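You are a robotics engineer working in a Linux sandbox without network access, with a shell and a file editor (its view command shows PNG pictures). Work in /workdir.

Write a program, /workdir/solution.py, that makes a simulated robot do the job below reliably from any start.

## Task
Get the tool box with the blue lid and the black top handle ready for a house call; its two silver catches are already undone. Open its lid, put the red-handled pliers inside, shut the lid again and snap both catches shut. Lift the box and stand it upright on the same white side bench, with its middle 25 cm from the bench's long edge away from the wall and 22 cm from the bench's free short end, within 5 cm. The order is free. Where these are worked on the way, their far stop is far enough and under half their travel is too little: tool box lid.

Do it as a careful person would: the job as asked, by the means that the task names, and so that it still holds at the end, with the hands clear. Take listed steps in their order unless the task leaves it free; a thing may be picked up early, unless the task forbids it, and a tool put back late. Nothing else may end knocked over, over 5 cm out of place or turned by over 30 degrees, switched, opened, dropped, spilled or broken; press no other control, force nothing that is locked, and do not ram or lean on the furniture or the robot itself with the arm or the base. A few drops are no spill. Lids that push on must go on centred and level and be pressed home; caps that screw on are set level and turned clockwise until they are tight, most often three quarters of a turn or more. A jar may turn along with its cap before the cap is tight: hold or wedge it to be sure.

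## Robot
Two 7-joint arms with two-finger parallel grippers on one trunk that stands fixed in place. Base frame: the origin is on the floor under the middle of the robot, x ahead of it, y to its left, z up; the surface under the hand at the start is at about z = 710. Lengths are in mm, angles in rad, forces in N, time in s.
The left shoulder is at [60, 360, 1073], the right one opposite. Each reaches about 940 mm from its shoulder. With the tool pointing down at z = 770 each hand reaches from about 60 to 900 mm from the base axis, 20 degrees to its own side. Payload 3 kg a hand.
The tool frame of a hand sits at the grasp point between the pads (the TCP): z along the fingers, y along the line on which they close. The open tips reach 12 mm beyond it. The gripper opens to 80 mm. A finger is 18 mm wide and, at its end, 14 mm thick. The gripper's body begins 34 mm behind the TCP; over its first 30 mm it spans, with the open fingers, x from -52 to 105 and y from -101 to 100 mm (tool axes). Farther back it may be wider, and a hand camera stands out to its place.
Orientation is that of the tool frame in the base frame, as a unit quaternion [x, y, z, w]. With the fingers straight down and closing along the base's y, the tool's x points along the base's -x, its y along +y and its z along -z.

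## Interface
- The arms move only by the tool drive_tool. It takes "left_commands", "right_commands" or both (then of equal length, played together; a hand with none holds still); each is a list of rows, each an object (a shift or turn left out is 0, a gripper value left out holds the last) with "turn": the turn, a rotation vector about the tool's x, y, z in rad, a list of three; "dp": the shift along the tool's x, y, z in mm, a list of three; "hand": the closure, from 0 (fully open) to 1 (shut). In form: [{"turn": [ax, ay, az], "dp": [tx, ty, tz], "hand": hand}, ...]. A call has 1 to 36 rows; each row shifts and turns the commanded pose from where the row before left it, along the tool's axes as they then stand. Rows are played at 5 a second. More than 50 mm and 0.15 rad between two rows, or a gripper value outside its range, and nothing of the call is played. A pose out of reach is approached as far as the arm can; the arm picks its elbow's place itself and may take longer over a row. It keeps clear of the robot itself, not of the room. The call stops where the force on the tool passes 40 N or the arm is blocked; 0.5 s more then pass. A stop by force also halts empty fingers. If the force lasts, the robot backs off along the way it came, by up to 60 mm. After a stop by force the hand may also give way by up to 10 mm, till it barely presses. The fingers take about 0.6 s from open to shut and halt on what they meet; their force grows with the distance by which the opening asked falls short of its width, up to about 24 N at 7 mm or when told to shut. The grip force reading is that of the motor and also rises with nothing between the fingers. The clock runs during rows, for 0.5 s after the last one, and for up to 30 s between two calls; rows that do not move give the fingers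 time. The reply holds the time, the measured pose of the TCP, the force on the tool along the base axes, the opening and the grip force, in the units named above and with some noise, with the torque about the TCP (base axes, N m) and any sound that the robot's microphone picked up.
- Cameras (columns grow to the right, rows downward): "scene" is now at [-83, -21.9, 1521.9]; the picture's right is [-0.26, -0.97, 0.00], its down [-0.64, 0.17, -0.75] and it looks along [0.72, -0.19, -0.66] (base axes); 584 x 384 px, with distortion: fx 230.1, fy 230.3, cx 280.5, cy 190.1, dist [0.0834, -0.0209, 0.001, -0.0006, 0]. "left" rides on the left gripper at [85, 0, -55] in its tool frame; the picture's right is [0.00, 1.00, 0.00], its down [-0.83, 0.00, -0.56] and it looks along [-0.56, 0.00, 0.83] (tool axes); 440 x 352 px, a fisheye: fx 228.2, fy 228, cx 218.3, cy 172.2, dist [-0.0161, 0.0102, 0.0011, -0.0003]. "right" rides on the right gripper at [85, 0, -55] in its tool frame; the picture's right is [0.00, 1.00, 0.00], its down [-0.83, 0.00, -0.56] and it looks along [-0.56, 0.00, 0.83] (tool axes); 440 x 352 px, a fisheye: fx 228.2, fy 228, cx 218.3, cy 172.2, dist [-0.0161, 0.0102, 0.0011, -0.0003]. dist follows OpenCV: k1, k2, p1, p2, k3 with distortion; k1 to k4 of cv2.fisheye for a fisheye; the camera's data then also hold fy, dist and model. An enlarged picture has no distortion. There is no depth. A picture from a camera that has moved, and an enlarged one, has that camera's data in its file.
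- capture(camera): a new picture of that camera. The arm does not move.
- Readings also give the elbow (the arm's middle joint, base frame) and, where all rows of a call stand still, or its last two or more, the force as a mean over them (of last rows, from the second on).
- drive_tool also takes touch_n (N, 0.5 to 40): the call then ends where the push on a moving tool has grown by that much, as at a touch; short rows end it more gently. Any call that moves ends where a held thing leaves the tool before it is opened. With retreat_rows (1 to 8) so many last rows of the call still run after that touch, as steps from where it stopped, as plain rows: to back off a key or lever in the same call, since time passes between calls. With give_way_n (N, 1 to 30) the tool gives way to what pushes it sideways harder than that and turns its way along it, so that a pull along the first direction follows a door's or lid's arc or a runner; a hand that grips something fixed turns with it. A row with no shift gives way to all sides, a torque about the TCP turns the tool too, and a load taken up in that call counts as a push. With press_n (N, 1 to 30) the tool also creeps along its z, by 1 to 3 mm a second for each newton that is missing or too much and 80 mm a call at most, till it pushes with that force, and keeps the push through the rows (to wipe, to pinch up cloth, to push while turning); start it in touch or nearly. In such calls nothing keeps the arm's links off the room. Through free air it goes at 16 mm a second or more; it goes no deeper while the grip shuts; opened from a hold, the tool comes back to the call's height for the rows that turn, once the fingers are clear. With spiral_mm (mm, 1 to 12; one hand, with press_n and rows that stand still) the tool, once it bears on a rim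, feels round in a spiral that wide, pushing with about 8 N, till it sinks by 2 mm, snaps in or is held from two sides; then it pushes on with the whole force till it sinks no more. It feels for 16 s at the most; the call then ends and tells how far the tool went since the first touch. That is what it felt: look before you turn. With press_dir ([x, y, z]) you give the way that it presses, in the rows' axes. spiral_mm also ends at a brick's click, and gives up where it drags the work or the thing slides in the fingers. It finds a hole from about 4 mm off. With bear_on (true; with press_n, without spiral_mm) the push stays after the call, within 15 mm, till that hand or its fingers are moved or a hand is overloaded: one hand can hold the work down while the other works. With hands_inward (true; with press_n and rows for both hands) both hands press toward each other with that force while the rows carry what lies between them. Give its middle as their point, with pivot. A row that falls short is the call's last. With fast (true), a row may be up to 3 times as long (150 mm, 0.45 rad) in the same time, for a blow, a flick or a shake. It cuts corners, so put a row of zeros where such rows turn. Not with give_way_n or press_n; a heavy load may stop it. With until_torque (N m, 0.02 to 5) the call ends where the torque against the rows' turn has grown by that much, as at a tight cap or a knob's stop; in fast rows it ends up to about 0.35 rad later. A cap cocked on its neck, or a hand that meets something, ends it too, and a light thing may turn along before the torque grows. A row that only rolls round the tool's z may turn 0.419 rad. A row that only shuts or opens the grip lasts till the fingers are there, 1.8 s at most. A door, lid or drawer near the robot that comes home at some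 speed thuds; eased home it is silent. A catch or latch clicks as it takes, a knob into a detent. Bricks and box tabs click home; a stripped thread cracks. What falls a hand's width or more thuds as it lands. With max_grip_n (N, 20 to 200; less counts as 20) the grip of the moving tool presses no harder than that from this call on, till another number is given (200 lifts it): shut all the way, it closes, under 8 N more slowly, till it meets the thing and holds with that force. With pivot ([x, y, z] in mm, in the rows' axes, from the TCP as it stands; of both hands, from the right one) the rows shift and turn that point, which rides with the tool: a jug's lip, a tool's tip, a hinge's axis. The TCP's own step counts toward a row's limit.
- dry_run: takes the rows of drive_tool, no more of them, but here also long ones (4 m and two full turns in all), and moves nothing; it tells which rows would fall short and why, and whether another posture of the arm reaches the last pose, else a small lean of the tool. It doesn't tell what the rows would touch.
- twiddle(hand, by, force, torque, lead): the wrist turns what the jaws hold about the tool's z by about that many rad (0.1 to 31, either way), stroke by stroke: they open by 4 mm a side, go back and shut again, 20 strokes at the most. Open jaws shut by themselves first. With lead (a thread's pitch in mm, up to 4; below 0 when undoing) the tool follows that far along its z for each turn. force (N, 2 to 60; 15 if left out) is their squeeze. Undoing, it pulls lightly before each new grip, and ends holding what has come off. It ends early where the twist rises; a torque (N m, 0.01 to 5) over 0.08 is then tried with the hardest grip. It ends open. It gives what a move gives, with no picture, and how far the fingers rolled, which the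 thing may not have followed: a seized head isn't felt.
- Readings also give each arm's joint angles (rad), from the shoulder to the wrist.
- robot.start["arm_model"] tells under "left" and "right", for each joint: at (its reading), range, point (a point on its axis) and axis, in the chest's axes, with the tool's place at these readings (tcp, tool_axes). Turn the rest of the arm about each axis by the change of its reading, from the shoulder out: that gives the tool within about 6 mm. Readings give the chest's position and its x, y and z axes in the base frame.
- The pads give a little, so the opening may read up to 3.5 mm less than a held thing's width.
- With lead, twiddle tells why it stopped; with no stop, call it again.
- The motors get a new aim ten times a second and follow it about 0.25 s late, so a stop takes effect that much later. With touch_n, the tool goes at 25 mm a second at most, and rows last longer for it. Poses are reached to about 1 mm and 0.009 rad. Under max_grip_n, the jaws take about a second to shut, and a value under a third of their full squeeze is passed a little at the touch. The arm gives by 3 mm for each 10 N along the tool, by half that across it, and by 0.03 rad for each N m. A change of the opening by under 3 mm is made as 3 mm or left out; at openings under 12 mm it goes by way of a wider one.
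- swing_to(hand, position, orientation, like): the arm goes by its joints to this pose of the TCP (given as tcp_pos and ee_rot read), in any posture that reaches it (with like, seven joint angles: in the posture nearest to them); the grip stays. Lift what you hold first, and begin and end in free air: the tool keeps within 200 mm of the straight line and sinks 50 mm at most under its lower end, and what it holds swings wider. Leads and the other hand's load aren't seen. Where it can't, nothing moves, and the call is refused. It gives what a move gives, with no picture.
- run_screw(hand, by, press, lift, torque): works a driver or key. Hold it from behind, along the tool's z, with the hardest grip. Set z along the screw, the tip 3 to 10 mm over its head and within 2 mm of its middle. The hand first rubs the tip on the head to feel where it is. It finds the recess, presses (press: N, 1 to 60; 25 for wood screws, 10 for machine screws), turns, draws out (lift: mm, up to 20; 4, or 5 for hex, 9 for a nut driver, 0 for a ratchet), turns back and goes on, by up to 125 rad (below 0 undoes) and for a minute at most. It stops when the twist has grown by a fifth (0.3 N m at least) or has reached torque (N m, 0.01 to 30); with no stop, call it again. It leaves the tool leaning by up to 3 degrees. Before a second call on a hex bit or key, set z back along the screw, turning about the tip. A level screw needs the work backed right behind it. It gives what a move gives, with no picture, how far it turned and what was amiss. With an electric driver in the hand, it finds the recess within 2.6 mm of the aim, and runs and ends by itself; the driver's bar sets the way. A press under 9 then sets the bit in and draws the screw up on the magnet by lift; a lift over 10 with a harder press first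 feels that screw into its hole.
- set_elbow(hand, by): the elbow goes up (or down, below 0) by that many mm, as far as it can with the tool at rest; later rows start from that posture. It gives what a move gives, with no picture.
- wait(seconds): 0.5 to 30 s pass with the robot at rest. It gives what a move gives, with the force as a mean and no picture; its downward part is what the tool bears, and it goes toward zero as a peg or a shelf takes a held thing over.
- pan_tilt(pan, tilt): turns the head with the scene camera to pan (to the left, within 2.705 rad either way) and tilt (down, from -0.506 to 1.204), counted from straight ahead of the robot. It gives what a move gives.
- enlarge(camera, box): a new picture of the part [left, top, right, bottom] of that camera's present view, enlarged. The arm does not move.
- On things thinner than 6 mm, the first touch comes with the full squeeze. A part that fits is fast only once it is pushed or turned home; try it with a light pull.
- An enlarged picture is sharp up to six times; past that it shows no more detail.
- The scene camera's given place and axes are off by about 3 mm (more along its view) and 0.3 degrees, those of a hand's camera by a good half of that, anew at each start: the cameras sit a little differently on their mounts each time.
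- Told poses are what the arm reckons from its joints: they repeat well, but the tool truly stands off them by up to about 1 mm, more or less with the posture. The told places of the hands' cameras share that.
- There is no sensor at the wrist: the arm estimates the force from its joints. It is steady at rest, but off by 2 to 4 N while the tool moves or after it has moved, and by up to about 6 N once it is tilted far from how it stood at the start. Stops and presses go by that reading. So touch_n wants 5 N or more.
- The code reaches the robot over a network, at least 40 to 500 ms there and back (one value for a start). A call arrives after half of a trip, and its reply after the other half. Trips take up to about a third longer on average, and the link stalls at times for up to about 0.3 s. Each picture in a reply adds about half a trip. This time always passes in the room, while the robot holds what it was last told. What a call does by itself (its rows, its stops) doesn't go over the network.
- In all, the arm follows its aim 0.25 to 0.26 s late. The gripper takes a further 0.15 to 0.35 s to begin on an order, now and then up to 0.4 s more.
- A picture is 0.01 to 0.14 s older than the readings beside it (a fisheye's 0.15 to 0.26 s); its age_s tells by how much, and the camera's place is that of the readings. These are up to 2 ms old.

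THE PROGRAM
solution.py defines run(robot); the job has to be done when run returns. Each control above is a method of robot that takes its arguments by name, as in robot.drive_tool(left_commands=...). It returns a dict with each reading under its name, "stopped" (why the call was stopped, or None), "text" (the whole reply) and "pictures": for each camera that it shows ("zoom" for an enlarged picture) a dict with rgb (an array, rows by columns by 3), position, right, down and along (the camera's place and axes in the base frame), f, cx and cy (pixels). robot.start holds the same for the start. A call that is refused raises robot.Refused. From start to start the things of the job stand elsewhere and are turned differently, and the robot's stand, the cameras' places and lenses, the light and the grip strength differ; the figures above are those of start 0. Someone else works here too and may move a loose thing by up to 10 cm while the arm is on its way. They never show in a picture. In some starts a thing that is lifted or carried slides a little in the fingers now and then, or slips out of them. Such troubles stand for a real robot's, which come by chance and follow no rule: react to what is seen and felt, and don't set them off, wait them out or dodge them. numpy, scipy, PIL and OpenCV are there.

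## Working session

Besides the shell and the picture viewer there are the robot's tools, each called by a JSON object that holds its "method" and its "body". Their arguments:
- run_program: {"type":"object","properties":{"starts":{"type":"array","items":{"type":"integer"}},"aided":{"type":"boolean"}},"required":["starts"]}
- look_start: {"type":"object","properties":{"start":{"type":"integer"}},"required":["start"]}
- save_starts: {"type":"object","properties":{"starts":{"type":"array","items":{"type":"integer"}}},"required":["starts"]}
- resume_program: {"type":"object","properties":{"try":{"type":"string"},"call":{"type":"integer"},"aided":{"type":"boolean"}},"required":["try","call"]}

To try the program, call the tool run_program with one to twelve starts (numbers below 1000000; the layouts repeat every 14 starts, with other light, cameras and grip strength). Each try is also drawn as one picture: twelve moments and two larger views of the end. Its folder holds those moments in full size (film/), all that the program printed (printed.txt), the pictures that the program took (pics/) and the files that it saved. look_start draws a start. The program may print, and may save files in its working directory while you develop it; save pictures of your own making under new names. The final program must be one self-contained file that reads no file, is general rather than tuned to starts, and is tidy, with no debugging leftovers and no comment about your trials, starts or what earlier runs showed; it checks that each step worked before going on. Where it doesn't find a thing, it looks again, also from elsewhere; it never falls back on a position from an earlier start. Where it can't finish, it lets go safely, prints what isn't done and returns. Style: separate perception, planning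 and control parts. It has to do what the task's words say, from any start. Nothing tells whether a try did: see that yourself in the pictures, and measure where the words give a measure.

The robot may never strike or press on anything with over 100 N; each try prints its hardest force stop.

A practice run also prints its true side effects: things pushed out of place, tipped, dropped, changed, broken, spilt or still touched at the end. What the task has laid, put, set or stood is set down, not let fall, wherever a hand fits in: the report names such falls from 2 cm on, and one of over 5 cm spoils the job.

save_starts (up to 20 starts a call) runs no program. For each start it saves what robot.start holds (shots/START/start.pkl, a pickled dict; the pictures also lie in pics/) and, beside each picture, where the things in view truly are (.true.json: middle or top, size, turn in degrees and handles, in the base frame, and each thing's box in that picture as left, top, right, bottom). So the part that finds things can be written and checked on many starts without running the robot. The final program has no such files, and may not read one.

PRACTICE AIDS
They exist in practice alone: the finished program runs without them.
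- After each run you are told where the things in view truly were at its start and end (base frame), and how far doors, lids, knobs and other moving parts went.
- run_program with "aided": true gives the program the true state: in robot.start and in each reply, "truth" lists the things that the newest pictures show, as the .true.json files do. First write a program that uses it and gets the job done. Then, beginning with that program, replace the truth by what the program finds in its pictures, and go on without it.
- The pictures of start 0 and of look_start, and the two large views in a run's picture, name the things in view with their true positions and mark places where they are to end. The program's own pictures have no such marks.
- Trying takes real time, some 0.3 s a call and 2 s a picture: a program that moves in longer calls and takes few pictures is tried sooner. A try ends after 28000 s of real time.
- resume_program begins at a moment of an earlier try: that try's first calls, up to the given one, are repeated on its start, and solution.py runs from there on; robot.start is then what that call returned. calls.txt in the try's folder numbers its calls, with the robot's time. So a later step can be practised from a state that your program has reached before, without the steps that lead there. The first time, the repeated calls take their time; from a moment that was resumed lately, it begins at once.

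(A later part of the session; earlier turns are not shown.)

```bash
cd /workdir; ls; ls src dev runs; cat src/a_geom.py
```

```text
dev
pics
runs
shots
solution.py
src
start0
tmp
dev:
base.py
dbg.py
e1.py
e10.py
e11.py
e2.py
e3.py
e4.py
e5.py
e6.py
e7.py
e8.py
e9.py
mont.py
x1.py
x2.py

runs:
002_start1
003_start0
004_start0
005_start0
006_start0
007_start2
008_start0
009_start0
010_start0
011_start0
012_start0
013_start0
014_start0
015_start0

src:
a_geom.py
c_plan.py
d_ctrl.py
"""Put the pliers into the tool box, shut and latch it, and carry it to its place on the bench.

Lengths are in mm and poses are 4 x 4 matrices in the base frame. The bench's frame has its origin
on the free corner of the top, x along the long edge and y along the short end, toward the wall.
The box's frame has its origin under the box's middle, with x toward the catches.
"""
import itertools
from dataclasses import dataclass, replace

import cv2
import numpy as np
from scipy.ndimage import map_coordinates
from scipy.optimize import least_squares
from scipy.spatial.transform import Rotation

# ------------------------------------------------------------------------------------------------
# The job and the sizes of the things
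# ------------------------------------------------------------------------------------------------
GOAL = np.array([220.0, 250.0])             # from the short end, from the long edge
BENCH_Z, BENCH_DEPTH, BENCH_SLAB = 710.0, 800.0, 25.0

HALF_DEPTH, HALF_LENGTH, RIM_Z, LID_Z = 100.0, 200.0, 123.5, 172.0
HINGE, LID_OPEN = np.array([-102.0, 0.0, 124.0]), 105.0
LIP_X, TAB_Z, TAB_WIDTH = 108.0, 127.5, 70.0
BAR_Z, BAR_WIDTH, BAR_HALF_LENGTH = 200.0, 18.0, 72.0
CATCH_PIVOT, CATCH_OPEN = np.array([106.0, 112.0, 92.0]), 90.0
PLIERS_LENGTH = 173.0

HANDS = ("left", "right")
TIP = 12.0                                  # how far the fingertips reach beyond the TCP
FINGER_HALF = 9.0
FULL_GAP = 80.0


class Failed(Exception):
    """A step could not be done."""


# ------------------------------------------------------------------------------------------------
# Geometry
# ------------------------------------------------------------------------------------------------
def shift(x=0.0, y=0.0, z=0.0):
    pose = np.eye(4)
    pose[:3, 3] = x, y, z
    return pose


def turn(axis, degrees):
    pose = np.eye(4)
    i, j = {"x": (1, 2), "y": (2, 0), "z": (0, 1)}[axis]
    pose[i, i] = pose[j, j] = np.cos(np.radians(degrees))
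    pose[j, i] = np.sin(np.radians(degrees))
    pose[i, j] = -pose[j, i]
    return pose


def flat_pose(x, y, degrees):
    """A frame that lies on the bench top."""
    return shift(x, y, BENCH_Z) @ turn("z", degrees)


def heading(pose):
    return np.degrees(np.arctan2(pose[1, 0], pose[0, 0]))


def inverse(pose):
    return np.linalg.inv(pose)


def apply(pose, points):
    return np.asarray(points, float) @ pose[:3, :3].T + pose[:3, 3]


def raised(pose, height):
    return shift(z=height) @ pose


def distance(a, b):
    return np.linalg.norm(a[:3, 3] - b[:3, 3])


def rotation_between(a, b):
    """The rotation vector, in a's axes, that turns pose a into pose b."""
    return Rotation.from_matrix(a[:3, :3].T @ b[:3, :3]).as_rotvec()


def densify(poses, step, angle):
    """The poses with others in between, no more than step mm and angle rad apart."""
    dense = [poses[0]]
    for a, b in zip(poses, poses[1:]):
        spin = rotation_between(a, b)
        count = max(1, int(np.ceil(max(distance(a, b) / step, np.linalg.norm(spin) / angle))))
        for part in np.arange(1, count + 1) / count:
            pose = shift(*((1 - part) * a[:3, 3] + part * b[:3, 3]))
            pose[:3, :3] = a[:3, :3] @ Rotation.from_rotvec(part * spin).as_matrix()
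            dense.append(pose)
    return dense


def lid_pose(angle):
    """Takes points of the shut lid to where they are at that opening, in the box's frame."""
    return shift(*HINGE) @ turn("y", -angle) @ shift(*-HINGE)


def catch_pose(side, angle):
    """A catch's frame in the box's frame: at its pivot, with z along the plate when shut."""
    return shift(*CATCH_PIVOT * (1, side, 1)) @ turn("y", angle)


@dataclass
class Scene:
    """What is known about the things."""
    bench: np.ndarray
    free_length: float                      # of the bench, from its short end to the clutter
    box: np.ndarray
    lid: float = 0.0
    catches: tuple = (CATCH_OPEN, CATCH_OPEN)
    pliers: np.ndarray = None               # at their middle, x toward the handles
```

```bash
cd /workdir; cat src/c_plan.py
```

```text
# ------------------------------------------------------------------------------------------------
# Planning: the arms and the room
# ------------------------------------------------------------------------------------------------
class Arm:
    """Kinematics and bulk of one arm. All methods take many postures at once."""

    def __init__(self, model, chest):
        self.rest = np.array(model["at"])
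        self.low, self.high = np.array(model["range"]).T
        self.points = np.array(model["point"]) + chest
        self.axes = np.array(model["axis"])
        self.axes /= np.linalg.norm(self.axes, axis=1, keepdims=True)
        self.skew = np.array([np.cross(np.eye(3), axis) for axis in self.axes])
        self.tool = shift(*np.array(model["tcp"]) + chest)
        self.tool[:3, :3] = Rotation.from_matrix(np.array(model["tool_axes"]).T).as_matrix()

    def forward(self, q):
        """The tool's pose, and a point and the axis of each joint."""
        change = (np.atleast_2d(q) - self.rest)[..., None, None]
        spins = np.eye(3) + np.sin(change) * self.skew + (1 - np.cos(change)) * (self.skew @ self.skew)
        count = len(spins)
        link = np.tile(np.eye(4), (count, 1, 1))
        points, axes = np.empty((count, 7, 3)), np.empty((count, 7, 3))
        for i in range(7):
            points[:, i] = link[:, :3, :3] @ self.points[i] + link[:, :3, 3]
            axes[:, i] = link[:, :3, :3] @ self.axes[i]
            link[:, :3, :3] = link[:, :3, :3] @ spins[:, i]
            link[:, :3, 3] = points[:, i] - link[:, :3, :3] @ self.points[i]
        return link @ self.tool, points, axes

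    def solve(self, q, pose, rounds):
        """Moves postures to a pose by the least joint motion, as the robot does; tells which arrive."""
        lever = 200.0
        for _ in range(rounds + 1):
            tool, points, axes = self.forward(q)
            spin = Rotation.from_matrix(pose[:3, :3] @ tool[:, :3, :3].transpose(0, 2, 1)).as_rotvec()
            error = np.hstack([pose[:3, 3] - tool[:, :3, 3], lever * spin])
            arrived = np.linalg.norm(error, axis=1) < 1.5
            if arrived.all():
                break
            columns = np.dstack([np.cross(axes, tool[:, None, :3, 3] - points), lever * axes])
            normal = columns.transpose(0, 2, 1) @ columns + 20 * np.eye(6)
            step = (columns @ np.linalg.solve(normal, error[..., None]))[..., 0]
            step *= np.minimum(1, 0.4 / (np.abs(step).max(axis=1, keepdims=True) + 1e-9))
            q = np.clip(q + step, self.low, self.high)
        return q, arrived

    def slack(self, q):
        """How far, in rad, postures are from a joint's stop and from a straight or folded elbow."""
        stops = np.minimum(q - self.low, self.high - q).min(axis=-1)
        return np.minimum(stops, np.minimum(q[..., 3] - 0.6, 2.95 - q[..., 3]))

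    def spheres(self, q):
        """Centres and radii of spheres that cover the arm and the hand's body, without the fingers."""
        tool, points, axes = self.forward(q)
        shoulder, bend, elbow, wrist, flange = (points[:, i] for i in (1, 2, 3, 5, 6))
        back = -tool[:, :3, 2]
        forearm = axes[:, 4] * np.sign(np.sum(axes[:, 4] * (wrist - elbow), axis=1))[:, None]
        top = flange + 107 * back
        across = -np.sign(self.points[0, 1]) * axes[:, 5]
        parts = [(shoulder, 125), ((shoulder + bend) / 2, 75), (0.2 * shoulder + 0.8 * bend, 70),
                 (elbow + 50 * axes[:, 3], 65), (elbow - 50 * axes[:, 3], 65),
                 (wrist - 300 * forearm, 68), (wrist - 220 * forearm, 62),
                 (wrist - 140 * forearm + 60 * across, 52), (wrist - 70 * forearm + 82 * across, 42),
                 (wrist + 75 * across, 56), (wrist, 56),
                 (top + 45 * back, 52), (top - 20 * back, 52), (flange + 30 * back, 56)]
        links = np.stack([centre for centre, _ in parts], axis=1)
        hand = HAND_SPHERES[:, :3] @ tool[:, :3, :3].transpose(0, 2, 1) + tool[:, None, :3, 3]
        radii = np.r_[[radius for _, radius in parts], HAND_SPHERES[:, 3]]
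        return np.concatenate([links, hand], axis=1), radii


# The hand's body and its camera in the tool's frame: x, y, z, radius.
HAND_SPHERES = np.array(
    [(0, y, -57, 24) for y in (-78, -52, -26, 0, 26, 52, 78)]
    + [(0, y, -80, 30) for y in (-72, -36, 0, 36, 72)]
    + [(x, y, -46, 12) for x in (-12, 12) for y in (-89, 89)]
    + [(-34, 0, -62, 18), (48, 0, -72, 18)]
    + [(88, y, z, 17) for y in (-8, 8) for z in (-51, -72)], float)
UPPER_ARM_SPHERES = 9                       # those that may lie near the arm's own base


def block(frame, low, high):
    """An obstacle between two corners in a frame."""
    low, high = np.array(low, float), np.array(high, float)
    return inverse(frame @ shift(*(low + high) / 2)), np.abs(high - low) / 2


def gap_to_blocks(points, blocks):
    """The signed distance from points to the nearest block."""
    nearest = np.full(points.shape[:-1], np.inf)
    for to_block, half in blocks:
        outside = np.abs(apply(to_block, points)) - half
        gap = np.linalg.norm(np.maximum(outside, 0), axis=-1) + np.minimum(outside.max(axis=-1), 0)
        nearest = np.minimum(nearest, gap)
    return nearest


def room_blocks(scene):
    """The bench, the wall, the space over the clutter, and the robot's trunk."""
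    far = 2500
    return [block(scene.bench, (0, 0, -BENCH_Z), (far, BENCH_DEPTH, 0)),
            block(scene.bench, (-far, BENCH_DEPTH + 10, -BENCH_Z), (far, far, far)),
            block(scene.bench, (scene.free_length, -far, -BENCH_Z), (far, far, far)),
            block(np.eye(4), (-200, -480, 0), (170, 480, 745)),
            block(np.eye(4), (-250, -110, 0), (-10, 110, 1620))]


def box_blocks(scene, hollow=False):
    x, y, box = HALF_DEPTH, HALF_LENGTH, scene.box
    lid = box @ lid_pose(scene.lid)
    blocks = [block(lid, (-x, -y, RIM_Z), (x, y, LID_Z)),
              block(lid, (x, -150, RIM_Z), (116, 150, 131)),
              block(lid, (-9, -BAR_HALF_LENGTH, LID_Z), (9, BAR_HALF_LENGTH, BAR_Z + 4))]
    blocks += [block(box @ catch_pose(side, angle), (-2, -18, -5), (22, 18, 43))
               for side, angle in zip((-1, 1), scene.catches)]
    if not hollow:
        return blocks + [block(box, (-x, -y, 0), (x, y, RIM_Z))]
    for side in (-1, 1):
        blocks += [block(box, (side * x, -y, 0), (side * (x - 3), y, RIM_Z)),
                   block(box, (-x, side * y, 0), (x, side * (y - 3), RIM_Z))]
    return blocks


@dataclass
class Plan:
    """A way for one tool, with the postures that the arm takes along it."""
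    hand: str
    option: object
    postures: np.ndarray
    cost: float


class Planner:
    """Finds postures and ways that keep the arms within reach and clear of everything."""

    def __init__(self, start):
        chest = np.array(start["chest position"])
        self.arms = {hand: Arm(start["arm_model"][hand], chest) for hand in HANDS}
        self.random = np.random.default_rng(0)

    def gaps(self, hand, q, scene, other):
        """For each posture, the least gap to the room and the robot, and that to the box."""
        arm = self.arms[hand]
        centres, radii = arm.spheres(q)
        room = gap_to_blocks(centres[:, 1:], room_blocks(scene)) - radii[1:]
        column = block(shift(*arm.points[0]), (-80, -80, -340), (80, 80, 70))
        own = gap_to_blocks(centres[:, UPPER_ARM_SPHERES:], [column]) - radii[UPPER_ARM_SPHERES:]
        links = len(radii) - len(HAND_SPHERES) - 1
        room[:, links:] += 15
        wide = np.minimum(room.min(axis=1), own.min(axis=1) - 20)
        if other is not None:
            others, other_radii = self.arms[other_hand(hand)].spheres(other)
            between = np.linalg.norm(centres[:, :, None] - others[0], axis=-1) - radii[:, None] - other_radii
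            wide = np.minimum(wide, between.min(axis=(1, 2)) - 20)
        near = gap_to_blocks(centres, box_blocks(scene, hollow=scene.lid > 80)) - radii
        return np.minimum(wide, near[:, :links + 1].min(axis=1) + 10), near.min(axis=1)

    def postures_at(self, hand, pose):
        """Distinct postures that reach a pose, the elbow at various heights."""
        arm = self.arms[hand]
        x, y = pose[:2, 3] - arm.points[0, :2]
        aim = np.arctan2(y, x) * arm.axes[0, 2]
        seeds = np.array([(aim + swivel, 0.5, -swivel, 1.8, forearm, 0.9, roll) for swivel, forearm, roll
                          in itertools.product((-1.2, -0.6, 0, 0.6, 1.2), (-1.6, 0, 1.6), (-2.6, -0.8, 1.0))])
        q, arrived = arm.solve(seeds, pose, 25)
        q = q[arrived]
        return q[np.unique(np.round(q / 0.25), axis=0, return_index=True)[1]]

    def follow(self, hand, way, other, starts=None, option=None):
        """The best plan along a way of (pose, scene) pairs, or None."""
        arm = self.arms[hand]
        q = self.postures_at(hand, way[0][0]) if starts is None else np.atleast_2d(starts)
        trail, least = np.empty((len(q), 0, 7)), np.full((len(q), 3), np.inf)
        for (before, _), (after, scene) in zip(way[:1] + way, way):
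            if not len(q):
                return None
            good, first = np.ones(len(q), bool), trail.shape[1]
            for pose in densify([before, after], 35, 0.15)[1:]:
                moved, arrived = arm.solve(q, pose, 4)
                good &= arrived & (np.abs(moved - q).max(axis=1) < 0.5)
                q = moved
                trail = np.concatenate([trail, q[:, None]], axis=1)
            part = trail[:, first:].reshape(-1, 7)
            margins = np.column_stack([arm.slack(part), *self.gaps(hand, part, scene, other)])
            least = np.minimum(least, margins.reshape(len(q), -1, 3).min(axis=1))
            good &= (least > (0.06, 12, 2)).all(axis=1)
            q, trail, least = q[good], trail[good], least[good]
        if not len(q):
            return None
        wanting = np.maximum(0, 1 - least / (0.45, 70, 15))
        elbow_drop = np.maximum(0, arm.points[0, 2] + 150 - arm.forward(trail[:, 0])[1][:, 3, 2])
        cost = (wanting ** 2 @ (4, 3, 3) + elbow_drop / 400
                + 0.1 * np.abs(trail[:, 0] - NEUTRAL_POSTURE).sum(axis=1))
        best = np.argmin(cost)
        return Plan(hand, option, trail[best], cost[best])

    def is_clear(self, hand, a, b, scene, other, margin):
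        """Whether the straight swing between two postures keeps clear, fingers included."""
        arm = self.arms[hand]
        q = np.linspace(a, b, 2 + int(np.abs(b - a).max() / 0.04))
        wide, near = self.gaps(hand, q, scene, other)
        tool = arm.forward(q)[0]
        tips = np.array([(0, -45, 0), (0, 45, 0)]) @ tool[:, :3, :3].transpose(0, 2, 1) + tool[:, None, :3, 3]
        fingers = gap_to_blocks(tips, room_blocks(scene) + box_blocks(scene)).min(axis=1) - 15
        gap = np.minimum(wide, np.minimum(near, fingers))
        return gap.min() >= min(margin, gap[0] - 1, gap[-1] - 1)

    def swing(self, hand, a, b, scene, other):
        """Postures to swing through on the way from a to b, or None."""
        arm = self.arms[hand]
        for margin in (45, 25):
            if self.is_clear(hand, a, b, scene, other, margin):
                return [b]
            for spread in np.linspace(0.2, 1.0, 150):
                middle = a + (b - a) * self.random.uniform(0.2, 0.8, 7) + self.random.normal(0, spread / 2, 7)
                if (arm.slack(middle) > 0.1
                        and min(gap[0] for gap in self.gaps(hand, middle, scene, other)) > margin + 30
                        and self.is_clear(hand, a, middle, scene, other, margin)
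                        and self.is_clear(hand, middle, b, scene, other, margin)):
                    return [middle, b]
        return None


NEUTRAL_POSTURE = np.array([0.2, 0.2, 0.0, 1.9, 0.0, 1.0, -0.4])


def other_hand(hand):
    return HANDS[hand == HANDS[0]]
```

```bash
cd /workdir; cat src/d_ctrl.py; cat dev/dbg.py; cat dev/x2.py
```

```text
# ------------------------------------------------------------------------------------------------
# Control
# ------------------------------------------------------------------------------------------------
class Control:
    """Moves the robot and keeps its latest readings and the poses that it was told to hold."""

    def __init__(self, robot, planner):
        self.robot, self.planner = robot, planner
        self.reply = dict(robot.start)
        self.aim = {hand: self.tool(hand) for hand in HANDS}

    def note(self, reply):
        self.reply.update(reply)
        return reply

    def tool(self, hand):
        pose = shift(*self.reply[hand + "_tcp_pos"])
        pose[:3, :3] = Rotation.from_quat(self.reply[hand + "_ee_rot"]).as_matrix()
        return pose

    def joints(self, hand):
        return np.array(self.reply[hand + "_joint angles"])

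    def force(self, hand):
        return np.array(self.reply[hand + "_force"])

    def gap(self, hand):
        return self.reply[hand + "_finger_gap"]

    def picture(self, camera):
        return View(self.note(self.robot.capture(camera=camera))["pictures"][camera])

    def enlarged(self, camera, frame):
        return View(self.note(self.robot.enlarge(camera=camera, box=frame))["pictures"]["zoom"])

    def aim_head(self, point):
        x, y, z = np.asarray(point) - self.robot.start["pictures"]["scene"]["position"]
        self.note(self.robot.pan_tilt(pan=float(np.arctan2(y, x)), tilt=float(np.arctan2(-z, np.hypot(x, y)))))

    def grip(self, hand, gap):
        rows = [{"hand": float(np.clip(1 - gap / FULL_GAP, 0, 1))}, {}, {}]
        self.note(self.robot.drive_tool(**{hand + "_commands": rows}))
        return self.gap(hand)

    def move(self, hand, poses, speed=150.0, **options):
        """Drives the tool through poses, at mm/s. Tells whether it got to the end."""
        dense = densify([self.aim[hand]] + list(poses), speed / 5, 0.1)
        for first in range(0, len(dense) - 1, 36):
            part = dense[first:first + 37]
            rows = [{"dp": (inverse(a) @ b)[:3, 3].tolist(), "turn": rotation_between(a, b).tolist()}
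                    for a, b in zip(part, part[1:])]
            reply = self.note(self.robot.drive_tool(**{hand + "_commands": rows}, **options))
            if reply["stopped"] or "out of reach" in reply["text"]:
                self.aim = {each: self.tool(each) if each == hand or each in (reply["stopped"] or "") else aim
                            for each, aim in self.aim.items()}
                return False
            self.aim[hand] = part[-1]
        return True

    def swing(self, hand, posture, scene):
        """Takes the arm through free air into a posture."""
        arm = self.planner.arms[hand]
        stops = self.planner.swing(hand, self.joints(hand), posture, scene, self.joints(other_hand(hand)))
        if stops is None:
            raise Failed(f"no free way for the {hand} arm")
        for stop in stops:
            begin = self.joints(hand)
            count = int(np.ceil(np.abs((stop - begin) * (1, 1, 1, 1, 0.6, 0.6, 0.4)).max() / 0.7))
            for q in np.linspace(begin, stop, count + 1)[1:]:
                pose = arm.forward(q)[0][0]
                try:
                    reply = self.note(self.robot.swing_to(
                        hand=hand, position=pose[:3, 3].tolist(), like=q.tolist(),
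                        orientation=Rotation.from_matrix(pose[:3, :3]).as_quat().tolist()))
                except self.robot.Refused as refusal:
                    raise Failed(f"the {hand} arm can't swing there: {refusal}")
                self.aim[hand] = self.tool(hand) if reply["stopped"] else pose
                if reply["stopped"]:
                    raise Failed(f"the {hand} arm was stopped: {reply['stopped']}")



# ---- dev only
import pickle, time
np.set_printoptions(precision=1, suppress=True, linewidth=170)
def true_things(reply): return {k['name']:k for k in reply.get('truth',[])}
def true_box(t):
    l=np.array(t['left tool box catch']['pivot']); r=np.array(t['right tool box catch']['pivot'])
    d=r-l; yaw=np.degrees(np.arctan2(d[1],d[0]))-90
    c=(l+r)/2
    return flat_pose(c[0],c[1],yaw)@shift(-106)
def state(c):
    t=true_things(c.reply); s=''
    for n,k in (('tool box lid','lid'),('left tool box catch','cL'),('right tool box catch','cR')):
        if n in t: s+=f" {k} {t[n]['now']}"
    for n in ('tool box',):
        if n in t: s+=f" box {t[n]['centre']} {t[n]['yaw']} {t[n]['tilt']}"
    return s
def say(c,h,tag='',frame=np.eye(4)):
    L=c.reply
    extra=[l for l in L['text'].split('\n') if not l.startswith(('left_','right_','chest','head','time_s','pictures')) and 'joints allow' not in l]
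    print(f"[{L['time_s']:.1f}] {h[0]} {tag} {(inverse(frame)@c.tool(h))[:3,3]} F {c.force(h)@frame[:3,:3]} gap {c.gap(h)}{state(c)} {extra or ''}")
BENCHES={0:(100,250),1:(0,300),2:(50,250),3:(150,250),4:(50,250),5:(100,200),6:(100,250),7:(150,250),8:(100,250),9:(100,250),10:(100,250),11:(100,250),12:(50,250),13:(100,300)}
def true_bench(i):
    s,t=BENCHES[i%14]; return flat_pose((s+t)/2**.5,(s-t)/2**.5,-45)
def facing(pitch): 
    return turn('y',90-pitch)@turn('x',180)

class Exp:
    def __init__(s,robot,i,B=None):
        s.P=Planner(robot.start if 'arm_model' in robot.start else pickle.load(open('/workdir/shots/0/start.pkl','rb'))); s.c=Control(robot,s.P)
        s.sc=Scene(true_bench(i),504,true_box(true_things(robot.start)) if B is None else B)
    def plan(s,h,ways,other=None):
        pl=[s.P.follow(h,[(p,s.sc) for p in w],other,option=o) for o,w in ways]
        pl=[p for p in pl if p]
        return min(pl,key=lambda p:p.cost) if pl else None
    def begin(s,h,poses):
        pl=s.plan(h,[(0,poses)],s.c.joints(other_hand(h))); s.c.swing(h,pl.postures[0],s.sc)
    def park(s,h): s.begin(h,[shift(330,450 if h=='left' else -450,1200)@turn('y',180)])
class View:
    def __init__(s,p): s.p=p
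def run(robot):
    E=Exp(robot,0); c=E.c; sc=E.sc; B=sc.box
    h,o='left','right'
    E.park(o)
    corner=shift(9,0,-13)
    for side in (1,-1):
        y=112*side
        def at(t): 
            p=apply(catch_pose(side,t),(7.5,0,40)); return B@shift(p[0]-4,p[1],p[2])@facing(50)@corner
        push=lambda x,z=124: B@shift(x,y,z)@facing(68)@corner
        way=[at(90)@shift(z=-50),at(90)]+[at(t) for t in range(80,9,-10)]
        sc.catches=(0,0)
        E.begin(h,way); c.grip(h,55); c.move(h,[at(90)],60); c.grip(h,0); c.move(h,way[2:],40); say(c,h,'swung',B)
        c.grip(h,55); c.move(h,[at(10)@shift(z=-40)]); c.grip(h,0); c.move(h,[push(150)])
        hold=lambda w,z: B@shift(w[0],w[1]*side,z)@turn('z',w[2])@facing(w[3])@shift(z=-13)
        pl=E.plan(o,[(w,[hold(w,260),hold(w,172)]) for w in itertools.product((-60,),(112,),(45,90,135),(75,60))],c.joints(h))
        print(pl.option,pl.cost,pl.postures[-1]); w=pl.option
        c.swing(o,pl.postures[0],sc); c.grip(o,0); c.move(o,[hold(w,185)]); 
        c.move(o,[hold(w,155)],25,touch_n=20); say(c,o,'hold',B)
        for x in range(128,105,-1):
            ok=c.move(h,[push(x)]); say(c,h,f'x{x} {c.force(o)@B[:3,:3]}',B)
            if not ok or 'click' in c.reply['text']: break
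        c.move(h,[push(150),push(180,200)]); c.move(o,[hold(w,260)]); say(c,h,'off',B)
        E.park(o)
```

```bash
cd /workdir; cat runs/015_start0/printed.txt | cut -c1-260 | head -60; cat dev/base.py
```

```text
[20.1] l swung [131.8 112.1 133.4] F [ 0.2  2.  -3. ] gap 36.0 lid -0.0 cL 90.0 cR 12.8 box [669.0, 81.0, 771.0] -133.0 0 
(-60, 112, 135, 60) 0.24370529128914137 [ 0.2  0.5  0.2  1.9  0.7  0.7 -1.8]
[35.7] r hold [-64.4 116.8 190.3] F [-0.2  2.1 -0.9] gap 9.5 lid -0.0 cL 90.0 cR 12.4 box [669.0, 81.0, 771.0] -133.0 0 ['stops so far: 1, the hardest at 40 N', 'stopped in row 3 (right hand): the force on the tool passed its limit at 40 N (the readings are fr
[36.5] l x128 [-0.3  2.6 -0.1] [141.2 111.3 132.8] F [ 0.7 -0.  -0.4] gap 0.0 lid -0.0 cL 90.0 cR 6.5 box [669.0, 80.0, 771.0] -133.0 0 ['stops so far: 1, the hardest at 40 N']
[37.3] l x127 [-0.4  2.6 -0.2] [139.8 112.3 133. ] F [ 0.9  0.4 -0.9] gap 0.0 lid -0.0 cL 90.0 cR 5.0 box [669.0, 80.0, 771.0] -133.0 0 ['stops so far: 1, the hardest at 40 N']
[38.1] l x126 [-0.7  2.2 -0.2] [139.8 112.1 133. ] F [ 1.1  0.5 -1.1] gap 0.0 lid -0.0 cL 90.0 cR 5.0 box [669.0, 80.0, 771.0] -133.0 0 ['stops so far: 1, the hardest at 40 N']
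[38.9] l x125 [-0.7  2.4 -0.3] [139.5 111.7 132.8] F [ 3.2 -0.4 -1.4] gap 0.0 lid -0.0 cL 90.0 cR 4.7 box [669.0, 80.0, 771.0] -133.0 0 ['stops so far: 1, the hardest at 40 N']
[39.7] l x124 [-0.5  2.4  0. ] [138.  111.9 132.1] F [ 3.8  0.3 -0.8] gap 0.0 lid -0.0 cL 90.0 cR 4.7 box [670.0, 80.0, 771.0] -133.0 0 ['stops so far: 1, the hardest at 40 N']
[40.5] l x123 [-0.5  2.4 -0.1] [137.6 112.1 132.3] F [ 3.4 -0.3 -2.3] gap 0.0 lid -0.0 cL 90.0 cR 4.7 box [670.0, 80.0, 771.0] -132.0 0 ['stops so far: 1, the hardest at 40 N']
[41.3] l x122 [-0.3  2.5 -0.2] [136.2 111.7 132.7] F [ 3.6  0.7 -1.5] gap 0.0 lid -0.0 cL 90.0 cR 4.7 box [671.0, 79.0, 771.0] -132.0 0 ['stops so far: 1, the hardest at 40 N']
[42.1] l x121 [-0.5  2.4 -0.1] [135.3 112.  132.2] F [ 3.6  0.6 -0.9] gap 0.0 lid -0.0 cL 90.0 cR 4.7 box [671.0, 78.0, 771.0] -132.0 0 ['stops so far: 1, the hardest at 40 N']
[42.9] l x120 [-0.5  2.4 -0.1] [134.  111.7 132.5] F [ 3.3  0.9 -1.2] gap 0.0 lid -0.0 cL 90.0 cR 4.6 box [672.0, 78.0, 771.0] -132.0 0 ['stops so far: 1, the hardest at 40 N']
[43.8] l x119 [-0.5  2.6  0. ] [134.  111.7 132.5] F [ 3.1  0.7 -1.8] gap 0.0 lid -0.0 cL 90.0 cR 4.6 box [672.0, 78.0, 771.0] -132.0 0 ['stops so far: 1, the hardest at 40 N']
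[44.6] l x118 [-0.6  2.3 -0.1] [132.5 111.8 132. ] F [ 2.9  0.1 -1.8] gap 0.0 lid -0.0 cL 90.0 cR 4.6 box [673.0, 77.0, 771.0] -132.0 0 ['stops so far: 1, the hardest at 40 N']
[45.4] l x117 [-0.5  2.8 -0.1] [131.  112.1 132.6] F [ 3.3  0.3 -1.6] gap 0.0 lid -0.0 cL 90.0 cR 4.7 box [674.0, 76.0, 771.0] -131.0 0 ['stops so far: 1, the hardest at 40 N']
[46.2] l x116 [-0.5  2.5  0. ] [130.5 112.3 132.3] F [ 3.5 -0.3 -0.8] gap 0.0 lid -0.0 cL 90.0 cR 4.7 box [674.0, 76.0, 771.0] -131.0 0 ['stops so far: 1, the hardest at 40 N']
[47.0] l x115 [-0.5  2.4  0.1] [129.1 111.9 131.9] F [ 2.7  0.  -1.3] gap 0.0 lid -0.0 cL 90.0 cR 4.7 box [675.0, 75.0, 771.0] -131.0 0 ['stops so far: 1, the hardest at 40 N']
[47.8] l x114 [-0.3  2.4 -0.1] [128.5 111.8 132.3] F [ 2.3 -0.2 -1.1] gap 0.0 lid -0.0 cL 90.0 cR 4.7 box [675.0, 75.0, 771.0] -131.0 0 ['stops so far: 1, the hardest at 40 N']
[48.6] l x113 [-0.3  2.3  0. ] [127.2 112.2 132.1] F [ 3.7  0.3 -0.9] gap 0.0 lid -0.0 cL 90.0 cR 4.7 box [676.0, 74.0, 771.0] -131.0 0 ['stops so far: 1, the hardest at 40 N']
[49.4] l x112 [-0.5  2.6 -0.1] [126.1 112.2 132.4] F [ 3.  -0.2 -0.9] gap 0.0 lid -0.0 cL 90.0 cR 4.7 box [676.0, 74.0, 771.0] -131.0 0 ['stops so far: 1, the hardest at 40 N']
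[50.2] l x111 [-0.5  2.4  0. ] [125.7 112.  132.3] F [ 3.1  0.7 -0.9] gap 0.0 lid -0.0 cL 90.0 cR 4.7 box [676.0, 74.0, 771.0] -131.0 0 ['stops so far: 1, the hardest at 40 N']
[51.0] l x110 [-0.9  2.4  0. ] [124.  112.1 131.7] F [ 2.6  0.5 -1. ] gap 0.0 lid -0.0 cL 90.0 cR 4.7 box [677.0, 73.0, 771.0] -130.0 0 ['stops so far: 1, the hardest at 40 N']
[51.8] l x109 [-0.4  2.4 -0.1] [123.7 111.8 132. ] F [ 3.2  0.4 -1.6] gap 0.0 lid -0.0 cL 90.0 cR 4.6 box [677.0, 73.0, 772.0] -130.0 0 ['stops so far: 1, the hardest at 40 N']
[52.6] l x108 [-0.7  2.5 -0.1] [122.4 112.3 132.4] F [ 3.4  0.9 -1.1] gap 0.0 lid -0.0 cL 90.0 cR 4.7 box [678.0, 72.0, 771.0] -130.0 0 ['stops so far: 1, the hardest at 40 N']
[53.5] l x107 [-0.5  2.6  0.1] [120.6 111.9 131.4] F [ 1.2  0.9 -2.3] gap 0.0 lid -0.0 cL 90.0 cR 4.8 box [679.0, 71.0, 771.0] -130.0 0 ['stops so far: 1, the hardest at 40 N']
[54.3] l x106 [-0.6  2.4 -0.2] [120.4 111.8 131.9] F [ 2.   0.2 -1.4] gap 0.0 lid -0.0 cL 90.0 cR 4.7 box [679.0, 71.0, 771.0] -130.0 0 ['stops so far: 1, the hardest at 40 N']
[57.3] l off [193.7 111.5 208.2] F [-0.9 -0.5 -0.4] gap 0.0 lid -0.0 cL 90.0 cR 5.0 box [679.0, 71.0, 771.0] -130.0 0 ['stops so far: 1, the hardest at 40 N']
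[73.3] l swung [ 131.8 -112.3  134.4] F [-0.5  1.7 -1.6] gap 0.0 lid -0.0 cL 90.0 cR 5.0 box [679.0, 71.0, 771.0] -130.0 0 ['stops so far: 1, the hardest at 40 N']
Traceback (most recent call last):
  File "solution.py", line 489, in run
    print(pl.option,pl.cost,pl.postures[-1]); w=pl.option
          ^^^^^^^^^
AttributeError: 'NoneType' object has no attribute 'option'
import numpy as np, cv2, pickle, os, sys
from scipy.spatial.transform import Rotation as Rot
from PIL import Image
np.set_printoptions(precision=2, suppress=True, linewidth=160)
UP=np.array([0,0,1.])
def unit(v):
    v=np.asarray(v,float); return v/np.linalg.norm(v)
def frame(z,y):
    z=unit(z); y=unit(np.asarray(y,float)-np.dot(y,z)*z); return np.column_stack([np.cross(y,z),y,z])
def frame_x(z,x):
    z=unit(z); x=unit(np.asarray(x,float)-np.dot(x,z)*z); return np.column_stack([x,np.cross(z,x),z])
def rot(axis,a): return Rot.from_rotvec(unit(axis)*a).as_matrix()
class Bot:
    def __init__(s,robot):
        s.r=robot; s.last=dict(robot.start); s.n=0
    def upd(s,rep):
        s.last.update(rep); return rep
    def pose(s,h):
        return np.array(s.last[h+'_tcp_pos'],float), Rot.from_quat(s.last[h+'_ee_rot']).as_matrix()
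    def rows(s,h,way,step=40,ang=0.12,hand=None,start=None):
        p,R=start or s.pose(h); out=[]
        for q,Q in way:
            q=np.asarray(q,float)
            rv=Rot.from_matrix(R.T@Q).as_rotvec()
            n=max(1,int(np.ceil(max(np.linalg.norm(q-p)/step,np.linalg.norm(rv)/ang))))
            d=(q-p)/n; dR=Rot.from_rotvec(rv/n).as_matrix()
            for i in range(n):
                row={'dp':(R.T@d).tolist(),'turn':(rv/n).tolist()}
                if hand is not None: row['hand']=hand
                out.append(row); R=R@dR
            p,R=q,Q
        return out
    def go(s,h,way,step=40,ang=0.12,hand=None,tag='',**kw):
        rows=s.rows(h,way,step,ang,hand)
        for i in range(0,len(rows),36):
            rep=s.upd(s.r.drive_tool(**{h+'_commands':rows[i:i+36]},**kw))
            if rep['stopped']: break
        s.say(h,tag,way[-1]); return rep
    def grip(s,h,v,**kw):
        rep=s.upd(s.r.drive_tool(**{h+'_commands':[{'hand':v},{},{}]},**kw)); s.say(h,'grip'); return rep
    def say(s,h,tag,goal=None):
        p,R=s.pose(h); L=s.last
        e='' if goal is None else f"err {np.linalg.norm(p-goal[0]):.1f} {np.linalg.norm(Rot.from_matrix(R.T@goal[1]).as_rotvec()):.3f}"
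        extra=[l for l in L['text'].split('\n') if not l.startswith(('left_','right_','chest','head','time_s','pictures')) and 'joints allow' not in l]
        print(f"[{L['time_s']:.1f}] {h} {tag} {p} {e} F {np.array(L[h+'_force'])} gap {L[h+'_finger_gap']} {extra or ''}")
    def cap(s,c,name=None):
        rep=s.upd(s.r.capture(camera=c)); pic=rep['pictures'][c]
        if name: pickle.dump(pic,open(name+'.pkl','wb'))
        return pic
    def zoom(s,c,box,name=None):
        rep=s.upd(s.r.enlarge(camera=c,box=[int(b) for b in box])); pic=rep['pictures']['zoom']
        if name: pickle.dump(pic,open(name+'.pkl','wb'))
        return pic
def truth(rep,name):
    t=rep['truth']
    if isinstance(t,dict): t=t.get('things',t)
    for k in t:
        if k['name']==name: return k
def boxframe(rep):
    b=truth(rep,'tool box'); l=truth(rep,'left tool box catch'); r=truth(rep,'right tool box catch')
    u=np.array(l['pivot'])-np.array(r['pivot']); u[2]=0; u=unit(u)
    f=np.cross(UP,u)
    c=np.array(b['centre']); 
    if np.dot(np.array(l['pivot'])-c,f)<0: f=-f
    c[2]=710
    return c,f,u
def project(pic,P):
    P=np.atleast_2d(np.asarray(P,float))-np.asarray(pic['position'])
    x,y,z=P@np.asarray(pic['right']),P@np.asarray(pic['down']),P@np.asarray(pic['along'])
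    m=pic.get('model'); d=pic.get('dist')
    if m=='fisheye':
        r=np.hypot(x,y)+1e-12; t=np.arctan2(r,z); t2=t*t
        k=t*(1+t2*(d[0]+t2*(d[1]+t2*(d[2]+t2*d[3]))))/r; a,b=x*k,y*k
    else:
        a,b=x/z,y/z
        if m:
            r2=a*a+b*b; k=1+r2*(d[0]+r2*(d[1]+r2*d[4]))
            a,b=a*k+2*d[2]*a*b+d[3]*(r2+2*a*a), b*k+d[2]*(r2+2*b*b)+2*d[3]*a*b
    return np.column_stack([pic['cx']+pic['f']*a,pic['cy']+pic.get('fy',pic['f'])*b])
def rays(pic,uv):
    uv=np.atleast_2d(np.asarray(uv,float))
    a=(uv[:,0]-pic['cx'])/pic['f']; b=(uv[:,1]-pic['cy'])/pic.get('fy',pic['f'])
    m=pic.get('model'); d=pic.get('dist'); z=np.ones_like(a)
    if m=='fisheye':
        r=np.hypot(a,b)+1e-12; t=r.copy()
        for _ in range(8):
            t2=t*t; t=r/(1+t2*(d[0]+t2*(d[1]+t2*(d[2]+t2*d[3]))))
        a,b,z=a/r*np.sin(t),b/r*np.sin(t),np.cos(t)
    elif m:
        p=cv2.undistortPointsIter(np.column_stack([a,b])[:,None],np.eye(3),np.asarray(d,float),None,None,(3,20,1e-9))[:,0]; a,b=p.T
    v=np.outer(a,pic['right'])+np.outer(b,pic['down'])+np.outer(z,pic['along'])
    return v/np.linalg.norm(v,axis=1)[:,None]
def onplane(pic,uv,p0,n):
    v=rays(pic,uv); o=np.asarray(pic['position']); t=((np.asarray(p0)-o)@n)/(v@n); return o+v*t[:,None]
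CAM=np.array([85,0,-55.]); CAMA=np.array([-0.56,0,0.8285])
def look(campos,target,ydir):
    a=unit(np.asarray(target,float)-campos); F=frame(a,ydir)
    Fc=frame(CAMA,[0,1,0]); R=F@Fc.T
    return np.asarray(campos)-R@CAM,R
def zbox(pic,P,half):
    u,v=project(pic,P)[0]; h,w=pic['rgb'].shape[:2]
    u=np.clip(u,half,w-half); v=np.clip(v,half,h-half)
    return [u-half,v-half,u+half,v+half]
def state(b):
    t={k['name']:k for k in b.last['truth']}
    s=''
    for n in ('tool box lid','left tool box catch','right tool box catch'):
        if n in t: s+=f" {n[:8]} {t[n]['now']}"
    if 'tool box' in t: s+=f" box {t['tool box']['centre']} {t['tool box']['yaw']} {t['tool box']['tilt']}"
    print('    ',s)
class Kin:
    def __init__(s,m,chest):
        s.q0=np.array(m['at']); s.lim=np.array(m['range']); s.pt=np.array(m['point'])+chest; s.ax=np.array(m['axis']); s.ax/=np.linalg.norm(s.ax,axis=1)[:,None]
        s.tcp=np.array(m['tcp'])+chest; s.R0=np.array(m['tool_axes']).T
        s.K=np.array([np.cross(np.eye(3),a) for a in s.ax]); s.K2=s.K@s.K
    def fk(s,q):
        d=q-s.q0; Rs=np.eye(3)+np.sin(d)[:,None,None]*s.K+(1-np.cos(d))[:,None,None]*s.K2
        R=np.eye(3); t=np.zeros(3); P=np.empty((7,3)); A=np.empty((7,3))
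        for i in range(7):
            P[i]=R@s.pt[i]+t; A[i]=R@s.ax[i]; R=R@Rs[i]; t=P[i]-R@s.pt[i]
        return R@s.tcp+t,R@s.R0,P,A
    def ik(s,q,p,R,W=np.ones(7),n=20):
        q=np.array(q,float)
        for _ in range(n):
            pp,RR,P,A=s.fk(q)
            e=np.r_[(p-pp)/1000,Rot.from_matrix(R@RR.T).as_rotvec()*.2]
            if np.linalg.norm(e)<1e-4: break
            J=np.vstack([np.cross(A,pp-P).T/1000,A.T*.2])*W
            dq=W*(J.T@np.linalg.solve(J@J.T+1e-5*np.eye(6),e))
            q=np.clip(q+dq*min(1,0.3/np.abs(dq).max()),s.lim[:,0],s.lim[:,1])
        return q,np.linalg.norm(e)
```

```bash
cd /workdir; sed -n 3p runs/015_start0/printed.txt; sed -n 1,30p runs/015_start0/calls.txt | cut -c1-250; cat shots/0/pics/000_scene.true.json | head -c 3500
```

```text
[35.7] r hold [-64.4 116.8 190.3] F [-0.2  2.1 -0.9] gap 9.5 lid -0.0 cL 90.0 cR 12.4 box [669.0, 81.0, 771.0] -133.0 0 ['stops so far: 1, the hardest at 40 N', 'stopped in row 3 (right hand): the force on the tool passed its limit at 40 N (the readings are from after the stop); the commanded pose is now the measured one']
1 2.2 s swing_to
2 3.7 s swing_to
3 6.0 s swing_to
4 8.2 s swing_to
5 10.4 s swing_to
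6 12.6 s swing_to
7 14.6 s drive_tool
8 16.2 s drive_tool
9 17.8 s drive_tool
10 20.1 s drive_tool
11 21.6 s drive_tool
12 22.7 s drive_tool
13 24.7 s drive_tool
14 26.1 s drive_tool
15 28.7 s swing_to
16 30.6 s swing_to
17 33.3 s drive_tool
18 34.5 s drive_tool
19 35.7 s drive_tool
20 36.5 s drive_tool
21 37.3 s drive_tool
22 38.1 s drive_tool
23 38.9 s drive_tool
24 39.7 s drive_tool
25 40.5 s drive_tool
26 41.3 s drive_tool
27 42.1 s drive_tool
28 42.9 s drive_tool
29 43.8 s drive_tool
30 44.6 s drive_tool
{"time_s": 0.0, "things": [{"name": "tool box lid", "centre": [670.0, 80.0, 874.0], "handles": [[590.0, 153.0, 837.0]], "moves": "turns", "axis": [0.68, 0.74, 0.0], "pivot": [748.0, 8.0, 834.0], "now": -0.0, "shut_open": [0.0, 105.0], "box": [153, 166, 264, 237]}, {"name": "pliers", "centre": [594.0, -231.0, 718.0], "size": [173.0, 40.0, 16.0], "yaw": 126.0, "tilt": 1, "foot_top_z": [708.0, 727.0], "handles": [[611.0, -268.0, 717.0]], "box": [275, 207, 295, 232]}, {"name": "tool box", "centre": [669.0, 80.0, 771.0], "size": [400.0, 209.0, 123.0], "yaw": -133.0, "tilt": 0, "foot_top_z": [710.0, 833.0], "box": [157, 201, 266, 256]}, {"name": "left tool box catch", "centre": [651.0, 249.0, 796.0], "handles": [[641.0, 259.0, 788.0]], "moves": "turns", "axis": [-0.68, -0.74, 0.0], "pivot": [671.0, 231.0, 802.0], "now": 90.0, "shut_open": [0.0, 90.0], "box": [163, 212, 177, 224]}, {"name": "right tool box catch", "centre": [500.0, 84.0, 796.0], "handles": [[489.0, 94.0, 788.0]], "moves": "turns", "axis": [-0.68, -0.74, 0.0], "pivot": [519.0, 66.0, 802.0], "now": 90.0, "shut_open": [0.0, 90.0], "box": [206, 231, 222, 246]}]}
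```

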